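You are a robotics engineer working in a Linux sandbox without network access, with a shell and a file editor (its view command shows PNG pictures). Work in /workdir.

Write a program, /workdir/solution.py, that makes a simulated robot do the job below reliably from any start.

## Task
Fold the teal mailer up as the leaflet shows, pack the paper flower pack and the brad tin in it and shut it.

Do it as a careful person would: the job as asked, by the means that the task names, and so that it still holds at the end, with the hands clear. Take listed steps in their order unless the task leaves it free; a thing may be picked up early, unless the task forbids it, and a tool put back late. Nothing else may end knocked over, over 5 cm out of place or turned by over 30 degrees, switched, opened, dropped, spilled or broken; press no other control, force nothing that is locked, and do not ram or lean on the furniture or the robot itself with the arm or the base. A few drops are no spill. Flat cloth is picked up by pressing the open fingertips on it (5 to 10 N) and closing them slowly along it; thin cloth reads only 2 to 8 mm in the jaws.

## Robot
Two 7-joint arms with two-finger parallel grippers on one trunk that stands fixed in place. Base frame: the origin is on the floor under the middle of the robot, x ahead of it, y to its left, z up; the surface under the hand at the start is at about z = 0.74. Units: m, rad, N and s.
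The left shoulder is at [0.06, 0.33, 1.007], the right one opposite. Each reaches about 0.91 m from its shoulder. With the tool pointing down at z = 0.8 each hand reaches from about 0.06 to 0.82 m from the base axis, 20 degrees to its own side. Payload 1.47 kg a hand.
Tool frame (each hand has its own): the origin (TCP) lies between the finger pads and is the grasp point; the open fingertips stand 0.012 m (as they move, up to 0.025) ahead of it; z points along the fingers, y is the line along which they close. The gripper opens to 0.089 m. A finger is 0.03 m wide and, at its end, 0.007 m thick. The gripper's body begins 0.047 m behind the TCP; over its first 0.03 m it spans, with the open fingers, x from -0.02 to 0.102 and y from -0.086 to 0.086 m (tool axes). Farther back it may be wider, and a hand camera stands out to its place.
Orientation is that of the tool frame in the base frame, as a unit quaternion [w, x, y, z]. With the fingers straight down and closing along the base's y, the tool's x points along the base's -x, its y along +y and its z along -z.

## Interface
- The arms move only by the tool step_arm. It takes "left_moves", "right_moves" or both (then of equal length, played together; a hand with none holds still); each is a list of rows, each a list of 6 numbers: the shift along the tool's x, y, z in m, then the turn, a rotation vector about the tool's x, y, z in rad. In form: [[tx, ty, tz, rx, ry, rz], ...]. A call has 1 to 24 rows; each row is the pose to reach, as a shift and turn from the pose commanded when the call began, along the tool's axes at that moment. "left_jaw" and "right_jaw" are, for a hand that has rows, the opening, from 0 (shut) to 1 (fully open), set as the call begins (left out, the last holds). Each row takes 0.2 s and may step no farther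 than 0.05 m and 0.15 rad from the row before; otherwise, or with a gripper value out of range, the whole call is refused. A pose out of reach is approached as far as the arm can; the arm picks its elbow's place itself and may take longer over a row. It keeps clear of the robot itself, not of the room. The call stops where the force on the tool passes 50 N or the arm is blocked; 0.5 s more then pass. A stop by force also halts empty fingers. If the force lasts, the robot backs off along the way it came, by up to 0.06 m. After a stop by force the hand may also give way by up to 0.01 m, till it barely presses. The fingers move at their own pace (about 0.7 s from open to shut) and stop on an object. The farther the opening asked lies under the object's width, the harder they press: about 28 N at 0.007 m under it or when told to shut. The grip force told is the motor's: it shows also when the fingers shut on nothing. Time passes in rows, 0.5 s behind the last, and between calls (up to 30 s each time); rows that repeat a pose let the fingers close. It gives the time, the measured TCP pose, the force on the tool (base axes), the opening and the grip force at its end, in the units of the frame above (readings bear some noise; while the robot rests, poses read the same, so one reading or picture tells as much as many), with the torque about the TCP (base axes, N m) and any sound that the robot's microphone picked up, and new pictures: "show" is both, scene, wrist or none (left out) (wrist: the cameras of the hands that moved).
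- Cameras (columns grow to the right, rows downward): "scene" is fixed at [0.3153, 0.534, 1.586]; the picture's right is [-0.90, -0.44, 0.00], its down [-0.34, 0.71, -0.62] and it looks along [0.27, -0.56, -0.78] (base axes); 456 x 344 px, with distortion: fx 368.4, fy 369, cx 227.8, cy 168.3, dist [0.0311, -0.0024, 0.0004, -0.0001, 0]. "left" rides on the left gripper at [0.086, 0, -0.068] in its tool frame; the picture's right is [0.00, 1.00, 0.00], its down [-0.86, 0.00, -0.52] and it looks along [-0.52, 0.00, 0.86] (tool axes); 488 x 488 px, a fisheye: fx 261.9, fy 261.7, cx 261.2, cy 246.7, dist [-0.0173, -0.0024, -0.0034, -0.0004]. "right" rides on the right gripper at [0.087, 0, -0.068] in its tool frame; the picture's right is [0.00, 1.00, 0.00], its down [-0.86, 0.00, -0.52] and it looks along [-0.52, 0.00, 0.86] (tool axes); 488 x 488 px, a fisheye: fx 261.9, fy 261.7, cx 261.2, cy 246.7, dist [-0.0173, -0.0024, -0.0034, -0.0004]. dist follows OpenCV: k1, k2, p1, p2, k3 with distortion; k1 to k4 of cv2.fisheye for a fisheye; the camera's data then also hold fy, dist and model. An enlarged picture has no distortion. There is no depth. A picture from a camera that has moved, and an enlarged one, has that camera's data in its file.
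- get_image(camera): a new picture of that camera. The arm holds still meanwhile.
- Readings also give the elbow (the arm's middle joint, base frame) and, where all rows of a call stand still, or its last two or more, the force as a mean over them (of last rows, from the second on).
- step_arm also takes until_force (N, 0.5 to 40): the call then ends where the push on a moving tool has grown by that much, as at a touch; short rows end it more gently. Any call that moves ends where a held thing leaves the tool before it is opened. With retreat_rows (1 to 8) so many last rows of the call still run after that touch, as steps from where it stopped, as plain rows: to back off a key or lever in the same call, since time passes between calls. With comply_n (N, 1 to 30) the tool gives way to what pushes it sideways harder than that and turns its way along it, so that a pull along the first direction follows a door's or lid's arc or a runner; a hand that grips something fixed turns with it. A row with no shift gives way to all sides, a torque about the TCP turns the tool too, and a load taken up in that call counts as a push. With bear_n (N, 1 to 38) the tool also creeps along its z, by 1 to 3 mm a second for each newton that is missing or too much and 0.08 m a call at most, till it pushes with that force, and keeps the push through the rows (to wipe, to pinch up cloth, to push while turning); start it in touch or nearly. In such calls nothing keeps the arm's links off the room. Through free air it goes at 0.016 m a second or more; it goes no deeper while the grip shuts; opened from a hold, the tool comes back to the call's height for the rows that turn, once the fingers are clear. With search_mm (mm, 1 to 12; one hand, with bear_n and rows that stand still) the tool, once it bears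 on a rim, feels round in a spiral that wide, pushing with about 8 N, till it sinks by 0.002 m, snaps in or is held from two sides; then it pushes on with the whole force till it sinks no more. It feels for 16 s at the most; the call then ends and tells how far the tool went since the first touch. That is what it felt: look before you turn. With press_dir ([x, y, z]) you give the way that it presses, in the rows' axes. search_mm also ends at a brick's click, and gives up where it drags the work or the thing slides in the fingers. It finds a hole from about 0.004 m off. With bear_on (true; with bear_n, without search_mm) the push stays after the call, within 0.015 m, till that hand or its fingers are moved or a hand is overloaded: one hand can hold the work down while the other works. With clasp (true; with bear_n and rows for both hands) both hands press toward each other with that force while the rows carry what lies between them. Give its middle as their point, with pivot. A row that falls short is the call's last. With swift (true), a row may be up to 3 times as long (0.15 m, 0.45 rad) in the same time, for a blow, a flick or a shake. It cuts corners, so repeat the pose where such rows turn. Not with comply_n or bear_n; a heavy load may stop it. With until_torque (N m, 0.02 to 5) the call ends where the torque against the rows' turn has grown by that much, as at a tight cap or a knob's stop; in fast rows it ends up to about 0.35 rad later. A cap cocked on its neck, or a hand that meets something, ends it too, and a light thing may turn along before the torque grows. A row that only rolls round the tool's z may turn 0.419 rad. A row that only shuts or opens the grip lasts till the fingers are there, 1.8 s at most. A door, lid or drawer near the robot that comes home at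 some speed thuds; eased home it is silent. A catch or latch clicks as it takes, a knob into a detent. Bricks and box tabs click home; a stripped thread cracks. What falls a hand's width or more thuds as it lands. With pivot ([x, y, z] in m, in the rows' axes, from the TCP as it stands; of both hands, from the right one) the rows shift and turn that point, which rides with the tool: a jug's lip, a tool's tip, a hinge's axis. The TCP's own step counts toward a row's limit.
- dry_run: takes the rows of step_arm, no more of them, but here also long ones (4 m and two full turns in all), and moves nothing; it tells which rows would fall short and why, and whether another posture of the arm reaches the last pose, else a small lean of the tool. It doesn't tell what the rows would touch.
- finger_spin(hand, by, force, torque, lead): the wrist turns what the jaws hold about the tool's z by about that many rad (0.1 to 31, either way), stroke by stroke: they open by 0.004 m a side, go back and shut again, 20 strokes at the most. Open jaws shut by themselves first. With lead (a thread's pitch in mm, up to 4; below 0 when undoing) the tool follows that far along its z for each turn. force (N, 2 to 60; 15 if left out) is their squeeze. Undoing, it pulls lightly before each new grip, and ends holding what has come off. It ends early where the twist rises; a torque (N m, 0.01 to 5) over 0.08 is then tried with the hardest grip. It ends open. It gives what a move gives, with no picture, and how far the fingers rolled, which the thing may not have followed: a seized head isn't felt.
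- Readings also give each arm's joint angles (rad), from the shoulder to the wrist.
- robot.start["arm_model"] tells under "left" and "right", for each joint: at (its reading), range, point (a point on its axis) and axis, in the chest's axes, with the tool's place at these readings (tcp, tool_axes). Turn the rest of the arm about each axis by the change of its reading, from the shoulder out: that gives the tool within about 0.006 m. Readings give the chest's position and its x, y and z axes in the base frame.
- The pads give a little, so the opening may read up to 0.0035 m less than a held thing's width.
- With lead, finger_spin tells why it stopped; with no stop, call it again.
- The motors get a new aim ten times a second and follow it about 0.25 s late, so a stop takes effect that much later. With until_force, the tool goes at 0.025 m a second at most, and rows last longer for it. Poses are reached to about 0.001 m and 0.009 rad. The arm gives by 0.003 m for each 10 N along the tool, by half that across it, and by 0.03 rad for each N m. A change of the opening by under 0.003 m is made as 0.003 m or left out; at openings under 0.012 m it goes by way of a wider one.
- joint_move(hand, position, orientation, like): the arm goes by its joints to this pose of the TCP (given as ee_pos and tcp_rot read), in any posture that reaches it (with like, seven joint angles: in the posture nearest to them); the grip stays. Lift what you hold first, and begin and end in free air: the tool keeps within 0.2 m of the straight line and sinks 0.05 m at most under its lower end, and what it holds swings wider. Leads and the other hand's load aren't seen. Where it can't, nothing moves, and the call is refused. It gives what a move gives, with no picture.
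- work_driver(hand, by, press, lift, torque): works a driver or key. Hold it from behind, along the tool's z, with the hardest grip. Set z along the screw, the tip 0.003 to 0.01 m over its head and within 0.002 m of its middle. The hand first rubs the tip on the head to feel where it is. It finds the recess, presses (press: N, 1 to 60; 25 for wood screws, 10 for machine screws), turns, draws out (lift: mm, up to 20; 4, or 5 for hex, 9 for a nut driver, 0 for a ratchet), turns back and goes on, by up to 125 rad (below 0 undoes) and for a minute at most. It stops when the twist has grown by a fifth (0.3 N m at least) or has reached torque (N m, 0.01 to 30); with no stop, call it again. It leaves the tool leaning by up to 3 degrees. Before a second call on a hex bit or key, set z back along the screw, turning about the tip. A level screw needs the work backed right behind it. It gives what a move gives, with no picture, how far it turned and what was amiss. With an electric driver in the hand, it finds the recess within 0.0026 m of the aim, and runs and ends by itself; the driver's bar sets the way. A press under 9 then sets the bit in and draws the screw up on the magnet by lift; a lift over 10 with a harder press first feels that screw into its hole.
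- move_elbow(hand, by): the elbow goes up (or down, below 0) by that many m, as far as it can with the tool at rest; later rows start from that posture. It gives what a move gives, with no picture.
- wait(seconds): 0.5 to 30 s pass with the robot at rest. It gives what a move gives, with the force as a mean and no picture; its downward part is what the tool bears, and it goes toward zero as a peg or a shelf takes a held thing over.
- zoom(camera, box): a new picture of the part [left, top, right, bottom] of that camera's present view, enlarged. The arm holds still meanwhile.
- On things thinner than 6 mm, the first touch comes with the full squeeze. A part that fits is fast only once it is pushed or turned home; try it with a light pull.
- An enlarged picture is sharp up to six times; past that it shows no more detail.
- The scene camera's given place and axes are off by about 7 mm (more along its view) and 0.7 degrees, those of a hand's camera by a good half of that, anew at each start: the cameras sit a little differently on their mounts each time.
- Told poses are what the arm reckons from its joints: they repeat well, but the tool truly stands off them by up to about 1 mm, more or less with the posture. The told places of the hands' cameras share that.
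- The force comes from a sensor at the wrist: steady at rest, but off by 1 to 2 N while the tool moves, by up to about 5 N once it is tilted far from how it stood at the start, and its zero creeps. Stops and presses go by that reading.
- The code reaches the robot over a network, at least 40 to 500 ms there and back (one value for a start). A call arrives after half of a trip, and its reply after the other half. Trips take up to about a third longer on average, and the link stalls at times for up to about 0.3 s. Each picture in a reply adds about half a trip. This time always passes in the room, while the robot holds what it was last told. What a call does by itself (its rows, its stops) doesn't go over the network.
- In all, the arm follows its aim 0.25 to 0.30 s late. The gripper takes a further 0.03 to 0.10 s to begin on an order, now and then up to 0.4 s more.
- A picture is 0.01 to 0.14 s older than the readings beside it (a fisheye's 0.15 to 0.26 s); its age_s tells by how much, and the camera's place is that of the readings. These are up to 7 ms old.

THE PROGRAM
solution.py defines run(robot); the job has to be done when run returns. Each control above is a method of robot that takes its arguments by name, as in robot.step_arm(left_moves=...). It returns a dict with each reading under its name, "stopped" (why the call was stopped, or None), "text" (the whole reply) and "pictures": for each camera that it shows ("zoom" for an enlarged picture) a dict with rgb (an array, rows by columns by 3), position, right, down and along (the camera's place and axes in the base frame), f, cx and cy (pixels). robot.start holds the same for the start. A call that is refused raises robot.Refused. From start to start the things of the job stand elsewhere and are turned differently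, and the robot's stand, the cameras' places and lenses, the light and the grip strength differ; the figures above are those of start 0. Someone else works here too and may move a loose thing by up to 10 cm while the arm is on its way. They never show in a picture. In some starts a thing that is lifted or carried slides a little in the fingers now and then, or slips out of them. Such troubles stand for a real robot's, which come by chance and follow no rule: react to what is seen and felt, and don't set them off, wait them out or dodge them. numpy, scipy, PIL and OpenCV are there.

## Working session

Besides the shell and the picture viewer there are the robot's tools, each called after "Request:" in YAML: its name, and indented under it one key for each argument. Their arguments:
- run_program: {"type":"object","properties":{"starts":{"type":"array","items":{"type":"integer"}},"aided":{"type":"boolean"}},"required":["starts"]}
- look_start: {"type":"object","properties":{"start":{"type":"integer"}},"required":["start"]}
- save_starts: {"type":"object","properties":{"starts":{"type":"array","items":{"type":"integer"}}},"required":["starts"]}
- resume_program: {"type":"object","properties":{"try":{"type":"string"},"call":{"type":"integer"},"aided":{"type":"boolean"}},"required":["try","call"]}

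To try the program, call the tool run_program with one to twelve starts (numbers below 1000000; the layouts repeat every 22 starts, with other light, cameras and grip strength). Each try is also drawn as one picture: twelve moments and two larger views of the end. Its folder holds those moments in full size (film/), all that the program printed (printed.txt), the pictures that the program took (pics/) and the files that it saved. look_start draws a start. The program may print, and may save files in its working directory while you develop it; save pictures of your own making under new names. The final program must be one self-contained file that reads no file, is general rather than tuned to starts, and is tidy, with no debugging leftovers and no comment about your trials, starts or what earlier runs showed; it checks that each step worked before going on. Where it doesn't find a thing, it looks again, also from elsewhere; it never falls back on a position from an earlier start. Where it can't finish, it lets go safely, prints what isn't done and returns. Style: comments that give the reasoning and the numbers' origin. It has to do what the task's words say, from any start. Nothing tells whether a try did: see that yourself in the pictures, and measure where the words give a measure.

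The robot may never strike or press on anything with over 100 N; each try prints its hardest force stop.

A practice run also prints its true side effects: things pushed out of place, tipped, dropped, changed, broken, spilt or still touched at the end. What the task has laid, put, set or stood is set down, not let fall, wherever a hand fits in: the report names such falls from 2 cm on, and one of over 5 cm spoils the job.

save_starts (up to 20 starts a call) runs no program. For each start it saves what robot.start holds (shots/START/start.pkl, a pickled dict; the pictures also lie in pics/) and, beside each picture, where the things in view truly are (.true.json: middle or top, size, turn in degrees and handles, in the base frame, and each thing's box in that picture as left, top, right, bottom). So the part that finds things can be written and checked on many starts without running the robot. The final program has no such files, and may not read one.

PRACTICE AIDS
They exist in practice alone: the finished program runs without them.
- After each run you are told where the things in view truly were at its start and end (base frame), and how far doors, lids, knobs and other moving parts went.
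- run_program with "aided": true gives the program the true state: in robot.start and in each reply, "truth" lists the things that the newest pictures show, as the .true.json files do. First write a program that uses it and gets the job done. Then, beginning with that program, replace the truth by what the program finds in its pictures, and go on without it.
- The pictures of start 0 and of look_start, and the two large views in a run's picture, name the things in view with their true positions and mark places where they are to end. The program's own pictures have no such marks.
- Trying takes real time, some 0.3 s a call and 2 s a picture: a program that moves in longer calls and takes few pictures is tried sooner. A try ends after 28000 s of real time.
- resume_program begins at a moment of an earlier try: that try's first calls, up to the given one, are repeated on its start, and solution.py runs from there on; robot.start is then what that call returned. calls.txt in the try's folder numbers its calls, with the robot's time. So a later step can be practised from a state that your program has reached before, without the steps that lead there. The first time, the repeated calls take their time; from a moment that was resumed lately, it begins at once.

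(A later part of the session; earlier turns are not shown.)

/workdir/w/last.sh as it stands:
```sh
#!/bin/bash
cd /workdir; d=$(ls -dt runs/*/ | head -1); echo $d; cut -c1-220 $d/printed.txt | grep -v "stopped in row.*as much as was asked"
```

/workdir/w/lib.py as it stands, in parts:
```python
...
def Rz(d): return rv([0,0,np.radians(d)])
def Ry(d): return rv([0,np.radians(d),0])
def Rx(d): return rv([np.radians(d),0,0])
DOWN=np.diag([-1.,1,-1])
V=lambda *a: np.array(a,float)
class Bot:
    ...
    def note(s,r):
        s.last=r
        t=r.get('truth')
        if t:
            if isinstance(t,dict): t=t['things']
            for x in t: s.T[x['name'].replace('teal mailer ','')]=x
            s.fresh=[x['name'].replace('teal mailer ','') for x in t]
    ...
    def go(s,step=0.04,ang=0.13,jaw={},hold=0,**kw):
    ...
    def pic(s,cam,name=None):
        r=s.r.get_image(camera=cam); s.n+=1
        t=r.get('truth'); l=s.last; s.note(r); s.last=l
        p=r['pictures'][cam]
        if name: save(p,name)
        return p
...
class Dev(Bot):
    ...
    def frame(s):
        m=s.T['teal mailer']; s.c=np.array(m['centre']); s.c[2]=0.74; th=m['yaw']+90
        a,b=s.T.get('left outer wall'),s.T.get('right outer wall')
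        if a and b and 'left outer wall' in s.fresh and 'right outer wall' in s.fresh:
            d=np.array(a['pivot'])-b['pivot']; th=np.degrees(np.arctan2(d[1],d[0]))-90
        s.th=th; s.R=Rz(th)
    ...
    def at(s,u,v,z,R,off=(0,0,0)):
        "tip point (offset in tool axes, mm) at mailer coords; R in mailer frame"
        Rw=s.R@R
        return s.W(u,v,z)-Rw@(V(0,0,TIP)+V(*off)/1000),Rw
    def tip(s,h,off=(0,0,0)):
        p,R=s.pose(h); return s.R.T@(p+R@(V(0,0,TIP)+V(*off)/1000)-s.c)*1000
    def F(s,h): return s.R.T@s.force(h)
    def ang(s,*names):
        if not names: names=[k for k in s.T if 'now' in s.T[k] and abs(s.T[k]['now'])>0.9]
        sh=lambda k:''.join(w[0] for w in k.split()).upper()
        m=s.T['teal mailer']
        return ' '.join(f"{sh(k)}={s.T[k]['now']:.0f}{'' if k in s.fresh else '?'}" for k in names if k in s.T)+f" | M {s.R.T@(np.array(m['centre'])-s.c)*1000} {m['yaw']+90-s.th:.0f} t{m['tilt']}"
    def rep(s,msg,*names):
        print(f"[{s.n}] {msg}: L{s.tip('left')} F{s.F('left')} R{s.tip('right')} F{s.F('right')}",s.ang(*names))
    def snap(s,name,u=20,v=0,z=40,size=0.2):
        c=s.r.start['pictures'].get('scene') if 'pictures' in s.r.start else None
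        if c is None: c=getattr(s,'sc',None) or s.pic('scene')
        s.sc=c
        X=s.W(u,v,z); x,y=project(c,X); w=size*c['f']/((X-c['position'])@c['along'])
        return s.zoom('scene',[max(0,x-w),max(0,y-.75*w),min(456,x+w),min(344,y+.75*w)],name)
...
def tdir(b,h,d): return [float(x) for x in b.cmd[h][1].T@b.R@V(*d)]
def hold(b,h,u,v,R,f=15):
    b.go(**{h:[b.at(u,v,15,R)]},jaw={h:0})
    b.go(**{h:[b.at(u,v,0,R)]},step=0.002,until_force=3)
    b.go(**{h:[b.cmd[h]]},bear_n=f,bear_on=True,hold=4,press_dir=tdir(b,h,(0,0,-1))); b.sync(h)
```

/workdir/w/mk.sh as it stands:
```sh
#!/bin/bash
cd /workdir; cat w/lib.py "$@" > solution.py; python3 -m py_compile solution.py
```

View /workdir/runs/011_start13/film.png

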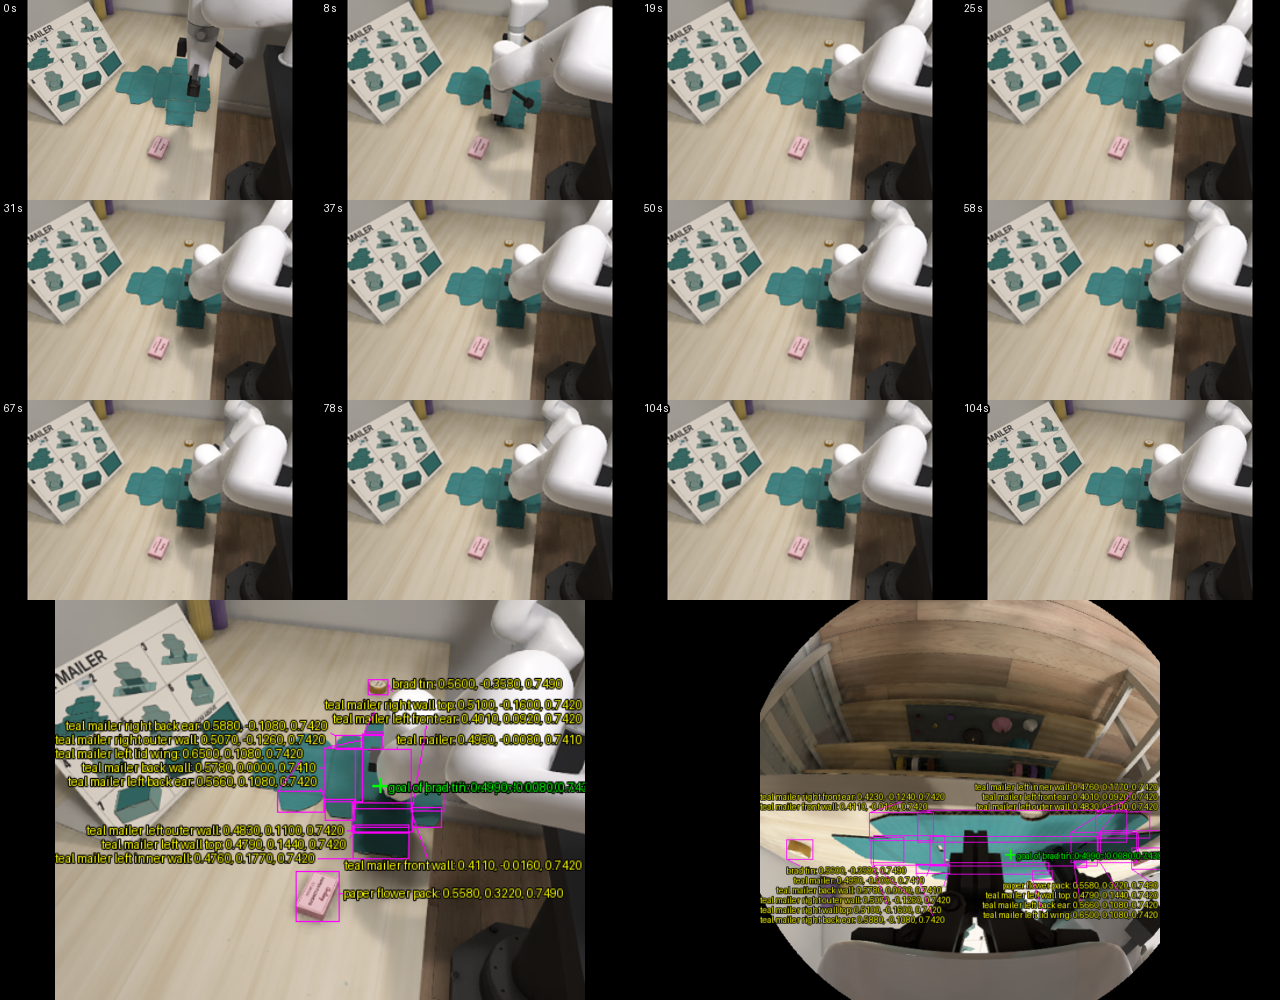

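```bash
cd /workdir; cat > w/e2.py <<'E'
def run(robot):
    b=Dev(robot)
    b.go(left=[b.at(75,185,40,DOWN)],right=[b.at(75,-185,40,DOWN)],jaw={'left':0,'right':0},hold=2)
    z={}
    for h,v in (('left',185),('right',-185)):
        b.go(**{h:[b.at(75,v,5,DOWN)]}); b.go(**{h:[b.at(75,v,-3,DOWN)]},step=0.001,until_force=2); z[h]=b.tip(h)[2]+.3
    print(z)
    for u in range(65,-30,-10):
        b.go(left=[b.at(u,185,z['left'],DOWN)],right=[b.at(u,-185,z['right'],DOWN)],step=0.004); b.rep(u,'front wall','right front ear','left inner wall')
    if b.T['teal mailer']['centre'][0]>.465: return
    b.frame()
    b.go(left=[b.at(80,185,50,DOWN)],right=[b.at(80,-185,50,DOWN)])
    RL=Rx(-25)@DOWN;RR=Ry(-40)@DOWN
    b.go(left=[b.at(0,45,40,RL)],right=[b.at(-60,-185,80,DOWN)]); hold(b,'left',-10,45,RL,10); b.rep('hold'); b.frame()
    v=-45
    b.go(right=[b.at(-150,v,60,RR),b.at(-150,v,-25,RR)]);b.go(right=[b.at(-107,v,-25,RR)],until_force=5); b.rep('under')
    t=b.tip('right')+V(0,0,10)
    for dz in (0,3,6,9,12,16,20,25,30):
        b.go(right=[b.at(t[0],v,t[2]+dz,RR)],step=0.002,hold=3); b.rep(f'up {dz}','front wall')
    b.go(right=[b.at(t[0],v,t[2],RR)],step=0.004,hold=3); b.rep(f'down','front wall')
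    RR=Ry(-30)@DOWN
    b.go(right=[b.at(t[0],v,t[2]+30,Ry(-40)@DOWN),b.at(-100,v,25,RR)],step=0.004,hold=3); b.rep(f'up','front wall')
    for u in (-85,-70,-55,-40,-25):
        b.go(right=[b.at(u,v,35,RR)],step=0.004,hold=3); b.rep(f'push {u}','front wall')
        b.go(right=[b.at(u-6,v,35,RR)],step=0.004,hold=3); b.rep(f'back6 {u}','front wall')
        b.go(right=[b.at(-125,v,35,RR)],step=0.02); b.rep(f'free {u}','front wall')
    b.note(robot.wait(seconds=20)); b.rep('later','front wall')
E
w/mk.sh w/e2.py
```

```text
(no output)
```

Request:
run_program:
  starts: [13]
  aided: true

```text
start 13: the program ran to its end; ended at 120 s after 51 calls; force stops 0; side effects: mailer is still touched; picture: runs/012_start13/film.png
truly, at the start (base frame, m): teal mailer middle [0.536, -0.007, 0.741], turned -84.0 degrees; paper flower pack middle [0.558, 0.322, 0.749], turned 82.0 degrees; teal mailer inside top [0.54, -0.007, 0.743], turned -84.0 degrees; brad tin middle [0.56, -0.358, 0.749], turned 81.0 degrees; teal mailer left inner wall middle [0.516, 0.178, 0.741], turned to 0.0 degrees (shut 90.0, open 0.0); teal mailer left wall top middle [0.519, 0.145, 0.741], turned to 0.0 degrees (shut 90.0, open 0.0); teal mailer right inner wall middle [0.556, -0.192, 0.741], turned to 0.0 degrees (shut 90.0, open 0.0); teal mailer right wall top middle [0.552, -0.159, 0.741], turned to 0.0 degrees (shut 90.0, open 0.0); teal mailer left outer wall middle [0.523, 0.111, 0.741], turned to -0.0 degrees (shut 90.0, open 0.0); teal mailer right front ear middle [0.465, -0.124, 0.741], turned to -0.0 degrees (shut 90.0, open 0.0); teal mailer left front ear middle [0.442, 0.092, 0.741], turned to -0.0 degrees (shut 90.0, open 0.0); teal mailer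 right outer wall middle [0.549, -0.125, 0.741], turned to -0.0 degrees (shut 90.0, open 0.0); teal mailer left back ear middle [0.606, 0.11, 0.741], turned to 0.0 degrees (shut 90.0, open 0.0); teal mailer right back ear middle [0.63, -0.106, 0.741], turned to 0.0 degrees (shut 90.0, open 0.0); teal mailer front wall middle [0.453, -0.016, 0.741], turned to 0.0 degrees (shut 90.0, open 0.0); teal mailer left lid wing middle [0.691, 0.11, 0.741], turned to 0.0 degrees (shut 90.0, open 0.0)
truly, at the end (base frame, m): teal mailer middle [0.449, -0.017, 0.741], turned -83.0 degrees; paper flower pack middle [0.558, 0.322, 0.749], turned 82.0 degrees; teal mailer inside top [0.453, -0.017, 0.743], turned -83.0 degrees; brad tin middle [0.56, -0.358, 0.749], turned 81.0 degrees; teal mailer left outer wall middle [0.434, 0.101, 0.742], turned to 0.3 degrees (shut 90.0, open 0.0); teal mailer front wall middle [0.366, -0.027, 0.741], turned to 0.0 degrees (shut 90.0, open 0.0); teal mailer left front ear middle [0.354, 0.08, 0.741], turned to -0.0 degrees (shut 90.0, open 0.0); teal mailer left wall top middle [0.43, 0.135, 0.742], turned to -0.0 degrees (shut 90.0, open 0.0); teal mailer right front ear middle [0.381, -0.135, 0.742], turned to 0.1 degrees (shut 90.0, open 0.0); teal mailer left back ear middle [0.518, 0.101, 0.742], turned to 0.3 degrees (shut 90.0, open 0.0); teal mailer back wall middle [0.533, -0.007, 0.741], turned to 0.0 degrees (shut 90.0, open 0.0); teal mailer left inner wall middle [0.426, 0.168, 0.742], turned to 0.0 degrees (shut 90.0, open 0.0); teal mailer right outer wall middle [0.464, -0.135, 0.741], turned to 0.0 degrees (shut 90.0, open 0.0); teal mailer left lid wing middle [0.602, 0.102, 0.742], turned to 0.3 degrees (shut 90.0, open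 0.0); teal mailer lid middle [0.614, 0.004, 0.742], turned to -0.0 degrees (shut 90.0, open 0.0); teal mailer right wall top middle [0.468, -0.169, 0.742], turned to -0.0 degrees (shut 90.0, open 0.0)
truly, parts that move: teal mailer left inner wall turns from 90 (shut) to 0 (open) degrees: 0 at the start, 0 to 0 on the way, 0 at the end; teal mailer left wall top turns from 90 (shut) to 0 (open) degrees: 0 at the start, 0 to 0 on the way, -0 at the end; teal mailer right inner wall turns from 90 (shut) to 0 (open) degrees: 0 at the start, 0 to 0 on the way, 0 at the end; teal mailer right wall top turns from 90 (shut) to 0 (open) degrees: 0 at the start, 0 to 0 on the way, -0 at the end; teal mailer left outer wall turns from 90 (shut) to 0 (open) degrees: -0 at the start, -0 to 0.4 on the way, 0.3 at the end; teal mailer right front ear turns from 90 (shut) to 0 (open) degrees: -0 at the start, -0 to 0.1 on the way, 0.1 at the end; teal mailer left front ear turns from 90 (shut) to 0 (open) degrees: -0 at the start, -0 to -0 on the way, -0 at the end; teal mailer right outer wall turns from 90 (shut) to 0 (open) degrees: -0 at the start, -0 to -0 on the way, 0 at the end
0.8  1.5 10.1] R[-120.7  -45.4   24.9] F[-0.  -0.3 -0.2] FW=0 | M [ 3.  -0.3  1. ] 1 t0
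[30] up 25: L[-8.3 43.9  3.2] F[ 0.9  1.6 10.3] R[-120.9  -45.5   29.9] F[-0.  -0.2 -0.4] FW=0 | M [ 3.  -0.3  1. ] 1 t0
[31] up 30: L[-8.3 43.9  3.2] F[ 0.9  1.6 10.2] R[-119.9  -45.3   35.1] F[-0.  -0.2 -0.3] FW=0 | M [ 3.  -0.3  1. ] 1 t0
[32] down: L[-8.3 43.9  3.2] F[ 0.8  1.6 10.2] R[-120.5  -44.9    5.2] F[ 0.1 -0.5 -0.4] FW=0 | M [ 3.  -0.3  1. ] 1 t0
[33] up: L[-8.4 43.8  3.2] F[ 0.9  1.6 10. ] R[-99.8 -44.6  25.4] F[ 0.1 -0.3 -0.2] FW=0 | M [ 3.  -0.3  1. ] 1 t0
[34] push -85: L[-8.5 43.8  3.2] F[ 0.8  1.4 10.2] R[-85.1 -44.7  35. ] F[ 0.1 -0.2 -0.2] FW=0 | M [ 3.  -0.3  1. ] 1 t0
[35] back6 -85: L[-8.5 43.8  3.2] F[ 0.9  1.4 10.1] R[-91.1 -44.7  34.8] F[ 0.1 -0.2 -0.3] FW=0 | M [ 3.  -0.3  1. ] 1 t0
[36] free -85: L[-8.5 43.8  3.2] F[1.1 1.3 9.9] R[-125.4  -45.1   35.2] F[ 0.1 -0.1 -0.2] FW=0 | M [ 3.  -0.3  1. ] 1 t0
[37] push -70: L[-8.5 43.7  3.2] F[0.8 1.3 9.9] R[-70.2 -44.9  35.1] F[ 0.1 -0.1 -0.3] FW=0 | M [ 3.  -0.3  1. ] 1 t0
[38] back6 -70: L[-8.5 43.7  3.2] F[ 0.7  1.3 10.2] R[-76.2 -44.6  35.7] F[ 0.1 -0.3 -0.4] FW=0 | M [ 3.  -0.3  1. ] 1 t0
[39] free -70: L[-8.5 43.7  3.2] F[ 0.9  1.  10. ] R[-125.8  -45.    35.2] F[ 0.2 -0.3 -0.3] FW=0 | M [ 3.  -0.3  1. ] 1 t0
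[40] push -55: L[-8.5 43.7  3.2] F[ 0.7  1.2 10. ] R[-55.5 -45.7  35.2] F[-0.1  0.  -0.2] FW=0 | M [ 3.  -0.3  1. ] 1 t0
[41] back6 -55: L[-8.5 43.7  3.2] F[ 0.7  1.2 10.1] R[-61.  -45.   35.1] F[ 0.3 -0.3 -0.2] FW=0 | M [ 3.  -0.3  1. ] 1 t0
[42] free -55: L[-8.5 43.6  3.2] F[1.2 1.  9.7] R[-126.   -45.5   34.6] F[-0.1  0.2  0. ] FW=0 | M [ 3.  -0.3  1. ] 1 t0
[44] push -40: L[-8.6 43.6  3.2] F[0.6 1.1 9.9] R[-40.7 -45.2  34.8] F[-0.1  0.  -0.2] FW=0 | M [ 3.  -0.3  1. ] 1 t0
[45] back6 -40: L[-8.6 43.6  3.2] F[ 0.7  1.  10.1] R[-45.9 -44.8  34.8] F[ 0.3 -0.  -0.1] FW=0 | M [ 3.  -0.3  1. ] 1 t0
[46] free -40: L[-8.6 43.6  3.2] F[1.2 1.2 9.8] R[-125.9  -45.4   34.8] F[ 0.1 -0.1  0.2] FW=0 | M [ 3.  -0.3  1. ] 1 t0
[48] push -25: L[-8.6 43.6  3.2] F[ 0.7  1.  10. ] R[-25.  -45.2  35. ] F[ 0.2 -0.1 -0.5] FW=0 | M [ 3.  -0.3  1. ] 1 t0
[49] back6 -25: L[-8.6 43.6  3.2] F[ 0.7  0.9 10. ] R[-31.2 -45.5  34.8] F[ 0.4 -0.  -0.5] FW=0 | M [ 3.  -0.3  1. ] 1 t0
[50] free -25: L[-8.6 43.6  3.2] F[1.  0.7 9.8] R[-125.3  -44.8   34.7] F[ 0.3 -0.1 -0.5] FW=0 | M [ 3.  -0.3  1. ] 1 t0
[50] later: L[-8.7 43.5  3.2] F[0.7 0.9 9.8] R[-124.9  -45.1   34.9] F[ 0.4  0.2 -0.2] FW=0 | M [ 3.  -0.3  1. ] 1 t0
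```

```bash
cd /workdir; w/last.sh | head -24 | cut -c1-170
```

```text
runs/012_start13/
{'left': np.float64(-0.30000000000004495), 'right': np.float64(-0.9995503682483589)}
[6] 65: L[ 65.2 184.7  -0.3] F[0.4 0.1 0.1] R[  64.6 -184.8   -1.1] F[ 0.   0.2 -0.1] FW=0? RFE=-0 LIW=0 | M [0. 0. 1.] -0 t0
[7] 55: L[ 54.2 184.3  -0.6] F[ 0.1  0.1 -0.1] R[  54.5 -184.6   -1.1] F[ 0.4 -0.1 -0.2] FW=0? RFE=0 LIW=0 | M [-10.    0.1   2. ] -0 t0
[8] 45: L[ 45.5 184.7  -0.1] F[0.2 0.1 0. ] R[  44.6 -184.4   -1. ] F[ 0.3 -0.1  0.1] FW=0? RFE=0 LIW=0 | M [-20.1   0.2   1. ] -0 t0
[9] 35: L[ 34.9 184.8  -0.3] F[ 0.3 -0.  -0.2] R[  34.9 -184.7   -1.1] F[0.2 0.1 0. ] FW=0? RFE=0 LIW=0 | M [-30.1   0.2   1. ] -0 t0
[10] 25: L[ 25.2 185.    0.1] F[0.5 0.  0.1] R[  24.5 -184.1   -0.6] F[-0.1  0.1  0. ] FW=0? RFE=0 LIW=0 | M [-40.2   0.3   2. ] -0 t0
[11] 15: L[ 15.1 185.3  -0.2] F[ 0.2  0.1 -0.1] R[  15.  -184.6   -1.2] F[ 0.1 -0.   0.4] FW=0? RFE=0 LIW=0 | M [-49.3   0.3   2. ] -0 t0
[12] 5: L[  4.4 184.8  -0.4] F[ 0.5 -0.1 -0.1] R[   4.4 -184.9   -1. ] F[ 0.2 -0.  -0.1] FW=0? RFE=0 LIW=0 | M [-60.4  -0.5   2. ] -0 t0
[13] -5: L[ -5.4 184.8  -0.4] F[0.2 0.1 0. ] R[  -5.8 -184.6   -1.1] F[-0.1  0.1  0.2] FW=0? RFE=0 LIW=0 | M [-70.5  -0.4   2. ] -0 t0
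[14] -15: L[-14.5 185.1  -0.1] F[ 0.4  0.2 -0.1] R[ -15.  -184.6   -0.7] F[ 0.3  0.1 -0.1] FW=0? RFE=0 LIW=0 | M [-79.5  -0.5   2. ] -0 t0
[15] -25: L[-25.1 185.1  -0.3] F[0.6 0.2 0. ] R[ -25.9 -184.9   -0.9] F[ 0.2 -0.  -0.1] FW=0? RFE=0 LIW=0 | M [-90.6  -0.3   2. ] -0 t0
[20] hold: L[-10.3  44.9   3.4] F[-1.8  3.4 10.2] R[ -60.3 -184.7   80.4] F[ 0.2 -0.   0.2]  | M [0. 0. 1.] -0 t0
   off right 20.4 ["right hand out of reach, approached as far as the arm can: row 9 (row 9: the arm would meet the robot's body; short by 0.02 m and 0.0 rad)", "right jo
[22] under: L[-8.2 44.1  3.4] F[0.9 1.5 8.6] R[-120.1  -45.7   -4.8] F[-0.  -0.4  0. ]  | M [ 3.  -0.3  1. ] 1 t0
[23] up 0: L[-8.3 44.1  3.2] F[ 0.9  1.8 10.3] R[-120.6  -45.1    5.2] F[ 0.3 -0.3 -0.1] FW=0 | M [ 3.  -0.3  1. ] 1 t0
[24] up 3: L[-8.3 44.   3.2] F[ 0.9  1.8 10.3] R[-120.8  -45.     7.6] F[ 0.1 -0.4 -0.3] FW=0 | M [ 3.  -0.3  1. ] 1 t0
[25] up 6: L[-8.3 44.   3.2] F[ 0.8  1.8 10.3] R[-120.   -44.9   10.8] F[-0.1  0.1 -0.2] FW=0 | M [ 3.  -0.3  1. ] 1 t0
[26] up 9: L[-8.3 44.   3.2] F[ 0.8  1.8 10.3] R[-120.5  -44.7   13.6] F[ 0.2 -0.1 -0.7] FW=0 | M [ 3.  -0.3  1. ] 1 t0
[27] up 12: L[-8.3 44.   3.2] F[ 0.8  1.8 10.3] R[-120.5  -44.8   17.4] F[ 0.2 -0.3 -0.5] FW=0 | M [ 3.  -0.3  1. ] 1 t0
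[28] up 16: L[-8.3 44.   3.2] F[ 0.8  1.7 10.3] R[-120.7  -45.5   21.3] F[ 0.1 -0.  -0.2] FW=0 | M [ 3.  -0.3  1. ] 1 t0
[29] up 20: L[-8.3 43.9  3.2] F[ 0.8  1.5 10.1] R[-120.7  -45.4   24.9] F[-0.  -0.3 -0.2] FW=0 | M [ 3.  -0.3  1. ] 1 t0
[30] up 25: L[-8.3 43.9  3.2] F[ 0.9  1.6 10.3] R[-120.9  -45.5   29.9] F[-0.  -0.2 -0.4] FW=0 | M [ 3.  -0.3  1. ] 1 t0
[31] up 30: L[-8.3 43.9  3.2] F[ 0.9  1.6 10.2] R[-119.9  -45.3   35.1] F[-0.  -0.2 -0.3] FW=0 | M [ 3.  -0.3  1. ] 1 t0
```

```bash
cd /workdir; cat > w/e2.py <<'E'
def run(robot):
    b=Dev(robot); b.pic('scene'); b.frame()
    v=-55; RR=Ry(-40)@Rz(-179)@DOWN
    b.go(right=[b.at(-100,-185,120,Rz(-90)@DOWN),b.at(-100,-185,120,Rz(-179)@DOWN),b.at(-150,v,60,RR),b.at(-150,v,-25,RR)]);b.go(right=[b.at(-107,v,-25,RR)],until_force=5); b.rep('under')
    t=b.tip('right')+V(0,0,12)
    def rp(m): print(m,b.tip('right'),b.F('right'),b.T['front wall']['now'])
    b.go(right=[b.at(t[0],v,t[2],RR)]); b.pic('right'); b.pic('scene')
    for dz in (0,3,6,9,12,16,20,25,30):
        b.go(right=[b.at(t[0],v,t[2]+dz,RR)],step=0.002,hold=3); rp(f'up {dz}')
    b.go(right=[b.at(t[0],v,t[2],RR)],step=0.004,hold=3); rp(f'down')
    b.go(right=[b.at(t[0],v,t[2]+30,RR),b.at(-100,v,25,RR)],step=0.004,hold=3); rp(f'up')
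    if b.T['front wall']['now']<10: return
    for u in (-85,-70,-55,-40,-25):
        b.go(right=[b.at(u,v,30,RR)],step=0.004,hold=3); rp(f'push {u}')
        b.go(right=[b.at(u-6,v,30,RR)],step=0.004,hold=3); rp(f'back6 {u}')
        b.go(right=[b.at(-125,v,30,RR)],step=0.02); rp(f'free {u}')
    b.note(robot.wait(seconds=20)); b.rep('later','front wall')
E
w/mk.sh w/e2.py
```

```text
(no output)
```

Request:
resume_program:
  try: "012_start13"
  call: 20
  aided: true

```text
start 13: the program ran to its end; ended at 125 s after 36 calls; force stops 0; side effects: mailer is still touched; picture: runs/013_start13/film.png
truly, at the start (base frame, m): teal mailer middle [0.536, -0.007, 0.741], turned -84.0 degrees; paper flower pack middle [0.558, 0.322, 0.749], turned 82.0 degrees; teal mailer inside top [0.54, -0.007, 0.743], turned -84.0 degrees; brad tin middle [0.56, -0.358, 0.749], turned 81.0 degrees; teal mailer left inner wall middle [0.516, 0.178, 0.741], turned to 0.0 degrees (shut 90.0, open 0.0); teal mailer left wall top middle [0.519, 0.145, 0.741], turned to 0.0 degrees (shut 90.0, open 0.0); teal mailer right inner wall middle [0.556, -0.192, 0.741], turned to 0.0 degrees (shut 90.0, open 0.0); teal mailer right wall top middle [0.552, -0.159, 0.741], turned to 0.0 degrees (shut 90.0, open 0.0); teal mailer left outer wall middle [0.523, 0.111, 0.741], turned to -0.0 degrees (shut 90.0, open 0.0); teal mailer right front ear middle [0.465, -0.124, 0.741], turned to -0.0 degrees (shut 90.0, open 0.0); teal mailer left front ear middle [0.442, 0.092, 0.741], turned to -0.0 degrees (shut 90.0, open 0.0); teal mailer right outer wall middle [0.549, -0.125, 0.741], turned to -0.0 degrees (shut 90.0, open 0.0); teal mailer left back ear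 middle [0.606, 0.11, 0.741], turned to 0.0 degrees (shut 90.0, open 0.0); teal mailer right back ear middle [0.63, -0.106, 0.741], turned to 0.0 degrees (shut 90.0, open 0.0); teal mailer front wall middle [0.453, -0.016, 0.741], turned to 0.0 degrees (shut 90.0, open 0.0); teal mailer left lid wing middle [0.691, 0.11, 0.741], turned to 0.0 degrees (shut 90.0, open 0.0)
truly, at the end (base frame, m): teal mailer middle [0.459, -0.015, 0.741], turned -76.0 degrees; paper flower pack middle [0.558, 0.322, 0.749], turned 82.0 degrees; teal mailer inside top [0.463, -0.014, 0.743], turned -76.0 degrees; brad tin middle [0.56, -0.358, 0.749], turned 81.0 degrees; teal mailer left outer wall middle [0.43, 0.101, 0.742], turned to 0.2 degrees (shut 90.0, open 0.0); teal mailer left front ear middle [0.354, 0.071, 0.75], turned to -0.0 degrees (shut 90.0, open 0.0); teal mailer front wall middle [0.379, -0.035, 0.75], turned to 16.6 degrees (shut 90.0, open 0.0); teal mailer left wall top middle [0.422, 0.134, 0.742], turned to -0.0 degrees (shut 90.0, open 0.0); teal mailer left back ear middle [0.513, 0.111, 0.742], turned to 1.2 degrees (shut 90.0, open 0.0); teal mailer back wall middle [0.54, 0.006, 0.741], turned to 0.0 degrees (shut 90.0, open 0.0); teal mailer right front ear middle [0.406, -0.14, 0.75], turned to -0.0 degrees (shut 90.0, open 0.0); teal mailer left inner wall middle [0.414, 0.166, 0.742], turned to -0.0 degrees (shut 90.0, open 0.0); teal mailer right outer wall middle [0.488, -0.13, 0.742], turned to 0.1 degrees (shut 90.0, open 0.0); teal mailer left lid wing middle [0.596, 0.122, 0.742], turned to 1.2 degrees (shut 90.0, open 0.0); teal mailer lid middle [0.62, 0.026, 0.742], turned to -0.0 degrees (shut 90.0, open 0.0); teal mailer right back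 ear middle [0.565, -0.1, 0.742], turned to 0.0 degrees (shut 90.0, open 0.0)
truly, parts that move: teal mailer left inner wall turns from 90 (shut) to 0 (open) degrees: 0 at the start, 0 to 0 on the way, -0 at the end; teal mailer left wall top turns from 90 (shut) to 0 (open) degrees: 0 at the start, 0 to 0 on the way, -0 at the end; teal mailer right inner wall turns from 90 (shut) to 0 (open) degrees: 0 at the start, 0 to 0 on the way, 0 at the end; teal mailer right wall top turns from 90 (shut) to 0 (open) degrees: 0 at the start, 0 to 0 on the way, 0 at the end; teal mailer left outer wall turns from 90 (shut) to 0 (open) degrees: -0 at the start, -0 to 2 on the way, 0.2 at the end; teal mailer right front ear turns from 90 (shut) to 0 (open) degrees: -0 at the start, -0 to -0 on the way, -0 at the end; teal mailer left front ear turns from 90 (shut) to 0 (open) degrees: -0 at the start, -0 to -0 on the way, -0 at the end; teal mailer right outer wall turns from 90 (shut) to 0 (open) degrees: -0 at the start, -0 to 0.1 on the way, 0.1 at the end
[4] under: L[-8.9 43.8  3.5] F[0.2 1.6 9.3] R[-107.   -55.3  -24.8] F[-1.6 -0.9 -0.3] FW=2 | M [ 3.  -0.3  1. ] 1 t0
up 0 [-107.6  -55.2  -13. ] [-1.8 -1.8 -2.8] 10.7
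up 3 [-106.9  -55.6  -10.1] [-1.9 -1.5 -3.2] 12.6
up 6 [-107.3  -54.7   -7.4] [-1.1 -0.6 -3.5] 13.4
up 9 [-106.8  -55.1   -4.8] [-1.3 -0.6 -3.6] 14.2
up 12 [-107.4  -55.    -1.5] [-1.9 -1.8 -3.5] 15.3
up 16 [-107.4  -55.     2.4] [-1.2 -0.2 -3.8] 17.9
up 20 [-107.5  -55.2    6.7] [-1.4 -0.8 -3.9] 20.4
up 25 [-106.8  -55.    11.6] [-2.  -0.5 -3.6] 23.9
up 30 [-107.2  -54.9   16.5] [-1.1 -0.3 -3.9] 26.7
down [-106.6  -54.8  -12.8] [-0.  -0.2 -0.2] 10.9
up [-100.4  -56.    24.7] [-2.9 -2.6 -2.6] 37.0
push -85 [-84.8 -55.4  30.1] [-3.2 -1.3 -1.8] 46.9
back6 -85 [-91.4 -54.9  30.1] [-1.2  0.5 -2.3] 42.5
free -85 [-125.7  -54.6   30.7] [ 0.3 -0.  -0.1] 20.2
push -70 [-69.5 -55.2  30.1] [-0.  -0.3 -0.2] 17.0
back6 -70 [-76.5 -55.6  30.2] [ 0.2 -0.  -0.4] 17.0
free -70 [-125.9  -56.    30.3] [ 0.2 -0.4 -0.4] 17.0
push -55 [-55.1 -55.1  29.6] [-0.1 -0.1 -0.1] 16.6
back6 -55 [-61.3 -54.9  30.6] [ 0.1 -0.3 -0.4] 16.6
free -55 [-125.2  -54.7   30.4] [ 0.1 -0.2 -0.4] 16.6
push -40 [-40.4 -55.   30.3] [ 0.1 -0.3 -0.3] 16.6
back6 -40 [-46.5 -55.6  30.4] [ 0.4 -0.3 -0.3] 16.6
free -40 [-125.5  -54.8   30.8] [ 0.2 -0.1 -0.2] 16.6
push -25 [-25.3 -54.7  30.4] [ 0.1 -0.3 -0.1] 16.6
back6 -25 [-31.4 -55.3  30.4] [ 0.5 -0.2 -0.1] 16.6
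free -25 [-125.5  -55.4   30.6] [ 0.2 -0.3 -0.2] 16.6
[35] later: L[-7.2 43.2  3.1] F[ 1.9  0.6 10. ] R[-125.1  -55.    30.5] F[ 0.5  0.1 -0.1] FW=17 | M [13.1  0.6  1. ] 8 t0
```

```bash
cd /workdir; cat > w/e2.py <<'E'
def run(robot):
    b=Dev(robot); b.pic('scene'); b.frame()
    b.go(left=[b.cmd['left']],bear_n=22,bear_on=True,hold=4,press_dir=tdir(b,'left',(0,0,-1))); b.frame()
    v=-45; RR=Ry(-40)@Rz(-179)@DOWN
    b.go(right=[b.at(-100,-185,120,Rz(-90)@DOWN),b.at(-100,-185,120,Rz(-179)@DOWN),b.at(-150,v,60,RR),b.at(-150,v,-30,RR)]);b.go(right=[b.at(-112,v,-30,RR)],until_force=5); b.rep('under')
    def rp(m): print(m,b.tip('right'),b.F('right'),b.ang('front wall'))
    def P(a,r=48):
        t=np.radians(a); return b.at(-53.5-r*np.cos(t)-4.5*np.sin(t),v,1.4+r*np.sin(t)-4.5*np.cos(t),RR,(13,0,-3))
    a0=-5
    for a in (30,60,75,90,105,120,135):
        b.go(right=[P(x) for x in np.arange(a0,a+1,5)],hold=3); rp(f'push {a}')
        for d in (10,20):
            b.go(right=[P(a-d+5),P(a-d)],hold=2); rp(f'   -{d}')
        a0=max(-5,a-65)
        b.go(right=[P(x) for x in np.arange(a-20,a0-1,-5)]); rp(f'   free')
        if a in (90,135): b.note(robot.wait(seconds=10)); rp('   later')
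    b.snap('a')
E
w/mk.sh w/e2.py
```

```text
(no output)
```

Request:
resume_program:
  try: "012_start13"
  call: 20
  aided: true

```text
start 13: the program ran to its end; ended at 135 s after 37 calls; force stops 0; side effects: mailer is still touched; picture: runs/014_start13/film.png
truly, at the start (base frame, m): teal mailer middle [0.536, -0.007, 0.741], turned -84.0 degrees; paper flower pack middle [0.558, 0.322, 0.749], turned 82.0 degrees; teal mailer inside top [0.54, -0.007, 0.743], turned -84.0 degrees; brad tin middle [0.56, -0.358, 0.749], turned 81.0 degrees; teal mailer left inner wall middle [0.516, 0.178, 0.741], turned to 0.0 degrees (shut 90.0, open 0.0); teal mailer left wall top middle [0.519, 0.145, 0.741], turned to 0.0 degrees (shut 90.0, open 0.0); teal mailer right inner wall middle [0.556, -0.192, 0.741], turned to 0.0 degrees (shut 90.0, open 0.0); teal mailer right wall top middle [0.552, -0.159, 0.741], turned to 0.0 degrees (shut 90.0, open 0.0); teal mailer left outer wall middle [0.523, 0.111, 0.741], turned to -0.0 degrees (shut 90.0, open 0.0); teal mailer right front ear middle [0.465, -0.124, 0.741], turned to -0.0 degrees (shut 90.0, open 0.0); teal mailer left front ear middle [0.442, 0.092, 0.741], turned to -0.0 degrees (shut 90.0, open 0.0); teal mailer right outer wall middle [0.549, -0.125, 0.741], turned to -0.0 degrees (shut 90.0, open 0.0); teal mailer left back ear middle [0.606, 0.11, 0.741], turned to 0.0 degrees (shut 90.0, open 0.0); teal mailer right back ear middle [0.63, -0.106, 0.741], turned to 0.0 degrees (shut 90.0, open 0.0); teal mailer front wall middle [0.453, -0.016, 0.741], turned to 0.0 degrees (shut 90.0, open 0.0); teal mailer left lid wing middle [0.691, 0.11, 0.741], turned to 0.0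 degrees (shut 90.0, open 0.0)
truly, at the end (base frame, m): teal mailer middle [0.455, -0.017, 0.741], turned -79.0 degrees; paper flower pack middle [0.558, 0.322, 0.749], turned 82.0 degrees; teal mailer inside top [0.459, -0.016, 0.743], turned -79.0 degrees; brad tin middle [0.56, -0.358, 0.749], turned 81.0 degrees; teal mailer front wall middle [0.388, -0.029, 0.768], turned to 61.8 degrees (shut 90.0, open 0.0); teal mailer left outer wall middle [0.433, 0.1, 0.742], turned to 0.0 degrees (shut 90.0, open 0.0); teal mailer left front ear middle [0.366, 0.077, 0.766], turned to -7.0 degrees (shut 90.0, open 0.0); teal mailer right front ear middle [0.409, -0.136, 0.767], turned to 0.0 degrees (shut 90.0, open 0.0); teal mailer left wall top middle [0.427, 0.134, 0.742], turned to -0.0 degrees (shut 90.0, open 0.0); teal mailer left back ear middle [0.516, 0.105, 0.742], turned to 0.0 degrees (shut 90.0, open 0.0); teal mailer back wall middle [0.538, -0.001, 0.741], turned to 0.0 degrees (shut 90.0, open 0.0); teal mailer left inner wall middle [0.42, 0.166, 0.742], turned to -0.0 degrees (shut 90.0, open 0.0); teal mailer right outer wall middle [0.477, -0.134, 0.742], turned to 0.0 degrees (shut 90.0, open 0.0); teal mailer right wall top middle [0.483, -0.167, 0.742], turned to -0.0 degrees (shut 90.0, open 0.0); teal mailer left lid wing middle [0.6, 0.112, 0.742], turned to 0.0 degrees (shut 90.0, open 0.0); teal mailer lid middle [0.618, 0.014, 0.742], turned to -0.0 degrees (shut 90.0, open 0.0)
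truly, parts that move: teal mailer left inner wall turns from 90 (shut) to 0 (open) degrees: 0 at the start, 0 to 0 on the way, -0 at the end; teal mailer left wall top turns from 90 (shut) to 0 (open) degrees: 0 at the start, 0 to 0 on the way, -0 at the end; teal mailer right inner wall turns from 90 (shut) to 0 (open) degrees: 0 at the start, 0 to 0 on the way, 0 at the end; teal mailer right wall top turns from 90 (shut) to 0 (open) degrees: 0 at the start, 0 to 0 on the way, -0 at the end; teal mailer left outer wall turns from 90 (shut) to 0 (open) degrees: -0 at the start, -0 to -0 on the way, 0 at the end; teal mailer right front ear turns from 90 (shut) to 0 (open) degrees: -0 at the start, -0 to -0 on the way, 0 at the end; teal mailer left front ear turns from 90 (shut) to 0 (open) degrees: -0 at the start, -20.7 to -0 on the way, -7 at the end; teal mailer right outer wall turns from 90 (shut) to 0 (open) degrees: -0 at the start, -0 to 0.1 on the way, 0 at the end
5.6 22.1] R[-112.4  -45.3  -30.4] F[ 0.1 -0.4 -0.3]  | M [ 0.9 -1.1  1. ] -0 t0
push 30 [-106.1  -45.3   10. ] [-2.2 -1.8 -2.9] FW=29 | M [ 1.9 -1.2  1. ] 1 t0
   -10 [-109.4  -45.6    2.8] [-1.8 -0.1 -1.5] FW=22 | M [ 1.9 -1.2  1. ] 1 t0
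   -20 [-110.4  -45.4   -4.8] [-0.4 -0.7 -0.7] FW=15 | M [ 1.9 -1.2  1. ] 1 t0
   free [-110.   -44.9  -17.2] [ 0.3 -0.5 -0.1] FW=12 | M [ 1.9 -1.2  1. ] 1 t0
push 60 [-91.1 -46.   29.5] [-4.1 -1.7 -2. ] FW=52 | M [ 2.8 -2.3  1. ] 1 t0
   -10 [-96.5 -45.6  24.5] [-0.7  0.4 -2.2] FW=44 | M [ 2.8 -2.3  1. ] 1 t0
   -20 [-102.   -45.8   17.8] [-0.1 -0.4 -1.4] FW=36 | M [ 2.8 -2.3  1. ] 1 t0
   free [-110.   -45.7  -17.5] [-0.  -0.2 -0.1] FW=24 | M [ 3.8 -2.4  1. ] 1 t0
push 75 [-80.9 -45.4  35.3] [-4.2 -0.6 -0.4] FW=64 | M [ 3.8 -2.4  1. ] 2 t0
   -10 [-87.1 -45.9  32.3] [-1.3  0.5 -2.6] FW=57 | M [ 3.8 -2.4  1. ] 2 t0
   -20 [-94.1 -45.4  27.6] [-0.6 -0.2 -1.6] FW=48 | M [ 3.8 -2.4  1. ] 2 t0
   free [-110.3  -45.7   -5.1] [-0.  -0.2 -0.3] FW=31 | M [ 3.8 -2.4  1. ] 2 t0
push 90 [-67.6 -45.1  38.8] [-3.   0.4 -1.2] FW=80 | M [ 4.8 -2.5  1. ] 2 t0
   -10 [-75.7 -45.6  37. ] [-1.5 -0.1 -1.7] FW=70 | M [ 4.8 -2.5  1. ] 2 t0
   -20 [-82.9 -45.9  34.2] [-1.1 -0.4 -0.7] FW=62 | M [ 4.8 -2.5  1. ] 2 t0
   free [-107.6  -45.8    6.7] [ 0.1 -0.3 -0.3] FW=40 | M [ 4.8 -2.5  1. ] 2 t0
   later [-107.5  -45.8    6.9] [ 0.1 -0.2 -0.5] FW=40 | M [ 4.8 -2.5  1. ] 2 t0
push 105 [-55.3 -45.5  38.8] [-3.1  0.3  0.7] FW=95 | M [ 4.8 -2.5  1. ] 2 t0
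   -10 [-62.8 -45.8  39. ] [-2.1  0.2 -1. ] FW=86 | M [ 4.8 -2.5  1. ] 2 t0
   -20 [-71.5 -45.8  38.1] [-2.2 -0.8 -0.3] FW=76 | M [ 4.8 -2.5  1. ] 2 t0
   free [-102.2  -45.5   18.2] [ 0.   0.3 -0.1] FW=48 | M [ 4.8 -2.5  1. ] 2 t0
push 120 [-44.4 -45.7  36.6] [-7.3 -1.4  6.1] FW=107 | M [ 4.8 -2.5  1. ] 2 t0
   -10 [-51.1 -45.8  37.6] [-2.1 -0.3  0.2] FW=99 | M [ 4.8 -2.5  1. ] 2 t0
   -20 [-58.7 -45.8  39.2] [-1.9 -0.9 -0.3] FW=90 | M [ 4.8 -2.5  1. ] 2 t0
   free [-94.  -45.6  28.2] [ 0.2 -0.3 -0.1] FW=56 | M [ 4.8 -2.5  1. ] 2 t0
   off right 5.7 ["right joints allow a turn about the tool's z of: [0.873, -5.411]"]
push 135 [-34.7 -44.3  31.8] [-9.4 -1.5 13.3] FW=114 | M [ 8.9 -1.   1. ] 5 t0
   -10 [-38.8 -46.1  33.4] [-2.  -0.7  1.3] FW=109 | M [ 8.9 -1.   1. ] 5 t0
   -20 [-46.3 -46.1  36.1] [-1.5 -1.1 -0.6] FW=98 | M [ 8.9 -1.   1. ] 5 t0
   free [-82.7 -45.7  35. ] [ 0.3  0.7 -0.4] FW=62 | M [ 8.9 -1.   1. ] 5 t0
   later [-83.1 -45.8  34.6] [ 0.5  0.1 -0.1] FW=62 | M [ 8.9 -1.   1. ] 5 t0
```

```bash
cd /workdir; tail -3 runs/014_start13/calls.txt; cat > w/e2.py <<'E'
def run(robot):
    b=Dev(robot); b.pic('scene'); b.frame()
    RL=Rx(-25)@DOWN
    b.go(left=[b.at(-5,45,20,RL),b.at(40,70,60,RL),b.at(90,60,60,Rx(-25)@Rz(90)@DOWN),b.at(90,60,60,Rx(-25)@Rz(179)@DOWN)]); hold(b,'left',90,60,Rx(-25)@Rz(179)@DOWN,15); b.frame()
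    v=-45
    def rp(m): print(m,b.tip('right'),b.F('right'),b.ang('front wall'))
    def P(a,r=45):
        RR=Ry(-40 if a<100 else min(-10,-40+(a-100)*.6))@Rz(-179)@DOWN
        t=np.radians(a); return b.at(-53.5-r*np.cos(t)-4.5*np.sin(t),v,1.4+r*np.sin(t)-4.5*np.cos(t),RR,(13,0,-3))
    a0=65
    for a,w in ((114,0),(114,20),(130,0),(145,0),(160,0),(170,0),(178,0),(178,20)):
        r=b.go(right=[P(x) for x in np.linspace(a0,a,12)],hold=3); rp(f'push {a}')
        if w: b.note(robot.wait(seconds=w)); rp('   held')
        b.go(right=[P(x) for x in np.linspace(a-5,a0,10)]); rp(f'   free')
        if np.linalg.norm(b.F('right'))>5 or r['stopped']: break
    b.snap('a')
E
w/mk.sh w/e2.py
```

```text
55 134.6 s wait
56 134.7 s get_image
57 135.0 s zoom
```

Request:
resume_program:
  try: "014_start13"
  call: 54
  aided: true

```text
start 13: the program ran to its end; ended at 201 s after 23 calls; force stops 1, the hardest at 60 N; side effects: mailer back is still touched; picture: runs/015_start13/film.png
truly, at the start (base frame, m): teal mailer middle [0.536, -0.007, 0.741], turned -84.0 degrees; paper flower pack middle [0.558, 0.322, 0.749], turned 82.0 degrees; teal mailer inside top [0.54, -0.007, 0.743], turned -84.0 degrees; brad tin middle [0.56, -0.358, 0.749], turned 81.0 degrees; teal mailer left inner wall middle [0.516, 0.178, 0.741], turned to 0.0 degrees (shut 90.0, open 0.0); teal mailer left wall top middle [0.519, 0.145, 0.741], turned to 0.0 degrees (shut 90.0, open 0.0); teal mailer right inner wall middle [0.556, -0.192, 0.741], turned to 0.0 degrees (shut 90.0, open 0.0); teal mailer right wall top middle [0.552, -0.159, 0.741], turned to 0.0 degrees (shut 90.0, open 0.0); teal mailer left outer wall middle [0.523, 0.111, 0.741],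 turned to -0.0 degrees (shut 90.0, open 0.0); teal mailer right front ear middle [0.465, -0.124, 0.741], turned to -0.0 degrees (shut 90.0, open 0.0); teal mailer left front ear middle [0.442, 0.092, 0.741], turned to -0.0 degrees (shut 90.0, open 0.0); teal mailer right outer wall middle [0.549, -0.125, 0.741], turned to -0.0 degrees (shut 90.0, open 0.0); teal mailer left back ear middle [0.606, 0.11, 0.741], turned to 0.0 degrees (shut 90.0, open 0.0); teal mailer right back ear middle [0.63, -0.106, 0.741], turned to 0.0 degrees (shut 90.0, open 0.0); teal mailer front wall middle [0.453, -0.016, 0.741], turned to 0.0 degrees (shut 90.0, open 0.0); teal mailer left lid wing middle [0.691, 0.11, 0.741], turned to 0.0 degrees (shut 90.0, open 0.0)
truly, at the end (base frame, m): teal mailer middle [0.474, -0.014, 0.742], turned -75.0 degrees; paper flower pack middle [0.558, 0.322, 0.749], turned 82.0 degrees; teal mailer inside top [0.478, -0.013, 0.743], turned -75.0 degrees; brad tin middle [0.56, -0.358, 0.749], turned 81.0 degrees; teal mailer left back ear middle [0.526, 0.112, 0.742], turned to 0.8 degrees (shut 90.0, open 0.0); teal mailer back wall middle [0.556, 0.007, 0.741], turned to 0.2 degrees (shut 90.0, open 0.0); teal mailer front wall middle [0.42, -0.028, 0.772], turned to 84.3 degrees (shut 90.0, open 0.0); teal mailer left lid wing middle [0.61, 0.125, 0.742], turned to 1.3 degrees (shut 90.0, open 0.0); teal mailer left outer wall middle [0.444, 0.101, 0.742], turned to 0.3 degrees (shut 90.0, open 0.0); teal mailer right front ear middle [0.444, -0.134, 0.771], turned to -8.0 degrees (shut 90.0, open 0.0); teal mailer lid middle [0.635, 0.029, 0.742], turned to 0.1 degrees (shut 90.0, open 0.0); teal mailer left wall top middle [0.435, 0.134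, 0.742], turned to -0.3 degrees (shut 90.0, open 0.0); teal mailer left inner wall middle [0.427, 0.166, 0.742], turned to -0.2 degrees (shut 90.0, open 0.0); teal mailer left front ear middle [0.389, 0.075, 0.771], turned to -8.1 degrees (shut 90.0, open 0.0); teal mailer right outer wall middle [0.505, -0.129, 0.742], turned to 0.0 degrees (shut 90.0, open 0.0); teal mailer right wall top middle [0.513, -0.162, 0.742], turned to 0.1 degrees (shut 90.0, open 0.0)
truly, parts that move: teal mailer left inner wall turns from 90 (shut) to 0 (open) degrees: 0 at the start, -0.2 to 0 on the way, -0.2 at the end; teal mailer left wall top turns from 90 (shut) to 0 (open) degrees: 0 at the start, -0.3 to 0 on the way, -0.3 at the end; teal mailer right inner wall turns from 90 (shut) to 0 (open) degrees: 0 at the start, 0 to 0 on the way, 0 at the end; teal mailer right wall top turns from 90 (shut) to 0 (open) degrees: 0 at the start, 0 to 0.1 on the way, 0.1 at the end; teal mailer left outer wall turns from 90 (shut) to 0 (open) degrees: -0 at the start, -0 to 0.9 on the way, 0.3 at the end; teal mailer right front ear turns from 90 (shut) to 0 (open) degrees: -0 at the start, -20.5 to -0 on the way, -8 at the end; teal mailer left front ear turns from 90 (shut) to 0 (open) degrees: -0 at the start, -21 to -0 on the way, -8.1 at the end; teal mailer right outer wall turns from 90 (shut) to 0 (open) degrees: -0 at the start, -0 to 0.1 on the way, 0 at the end
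   off left 12.6 ["left joints allow a turn about the tool's z of: [4.363, -2.793]"]
   off left 12.0 ["left joints allow a turn about the tool's z of: [4.363, -2.793]"]
   stopped: stopped in row 3 (left hand): the force on the tool changed by as much as was asked; the commanded pose now lies on the row's line, as far along as the tool got
push 114 [-50.3 -45.5  34.7] [-2.6 -0.6  0.8] FW=110 | M [ 0.8 -1.2  3. ] 0 t1
   free [-85.  -46.   29.2] [ 0.5 -0.1 -0.2] FW=62 | M [ 1.8 -1.4  2. ] 0 t0
push 114 [-50.3 -45.6  34.5] [-2.5 -1.   0.6] FW=108 | M [ 1.8 -1.4  2. ] 0 t1
   held [-49.9 -45.9  34.5] [-2.  -1.3  0.5] FW=108 | M [ 1.8 -1.4  2. ] 0 t1
   free [-85.4 -45.   29.5] [ 0.4  0.2 -0.2] FW=62 | M [ 1.8 -1.4  2. ] 0 t0
push 130 [-40.7 -45.4  30.5] [-2.4  0.7  1.2] FW=125 | M [ 2.8 -1.5  2. ] 1 t0
   free [-85.1 -45.3  28.9] [0.2 0.1 0. ] FW=68 | M [ 2.8 -1.5  2. ] 1 t0
push 145 [-32.5 -45.6  25.8] [-3.7 -1.1  5.1] FW=139 | M [ 3.6 -2.7  1. ] 1 t0
   free [-85.1 -45.9  28.6] [ 0.2 -0.2 -0.1] FW=75 | M [ 3.6 -2.7  2. ] 1 t0
   off right 6.8 ["right joints allow a turn about the tool's z of: [2.269, -4.363]"]
push 160 [-26.8 -44.8  22.3] [-9.2 -3.2 18.3] FW=145 | M [ 6.5 -3.3  1. ] 2 t0
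   free [-85.7 -45.2  28.9] [ 0.2 -0.  -0.3] FW=80 | M [ 6.5 -3.3  2. ] 2 t1
   off right 11.1 ["right joints allow a turn about the tool's z of: [3.316, -4.363]"]
push 170 [-23.6 -45.   19.4] [-13.4  -6.4  30.6] FW=147 | M [10.8 -2.1  1. ] 3 t0
   free [-85.3 -46.   28.8] [ 0.3 -0.2 -0.1] FW=84 | M [10.8 -2.1  2. ] 3 t0
   stopped: stopped in row 14 (right hand): the force on the tool passed its limit at 60 N (the readings are from after the stop); the commanded pose is now the measured one
push 178 [-23.7 -44.1  20.2] [-0.5  0.6  5.8] FW=140 | M [17.3 -0.2  1. ] 3 t0
   free [-85.4 -46.2  26.8] [ 0.4 -0.2 -0.1] FW=84 | M [19.  -1.6  2. ] 4 t0
```

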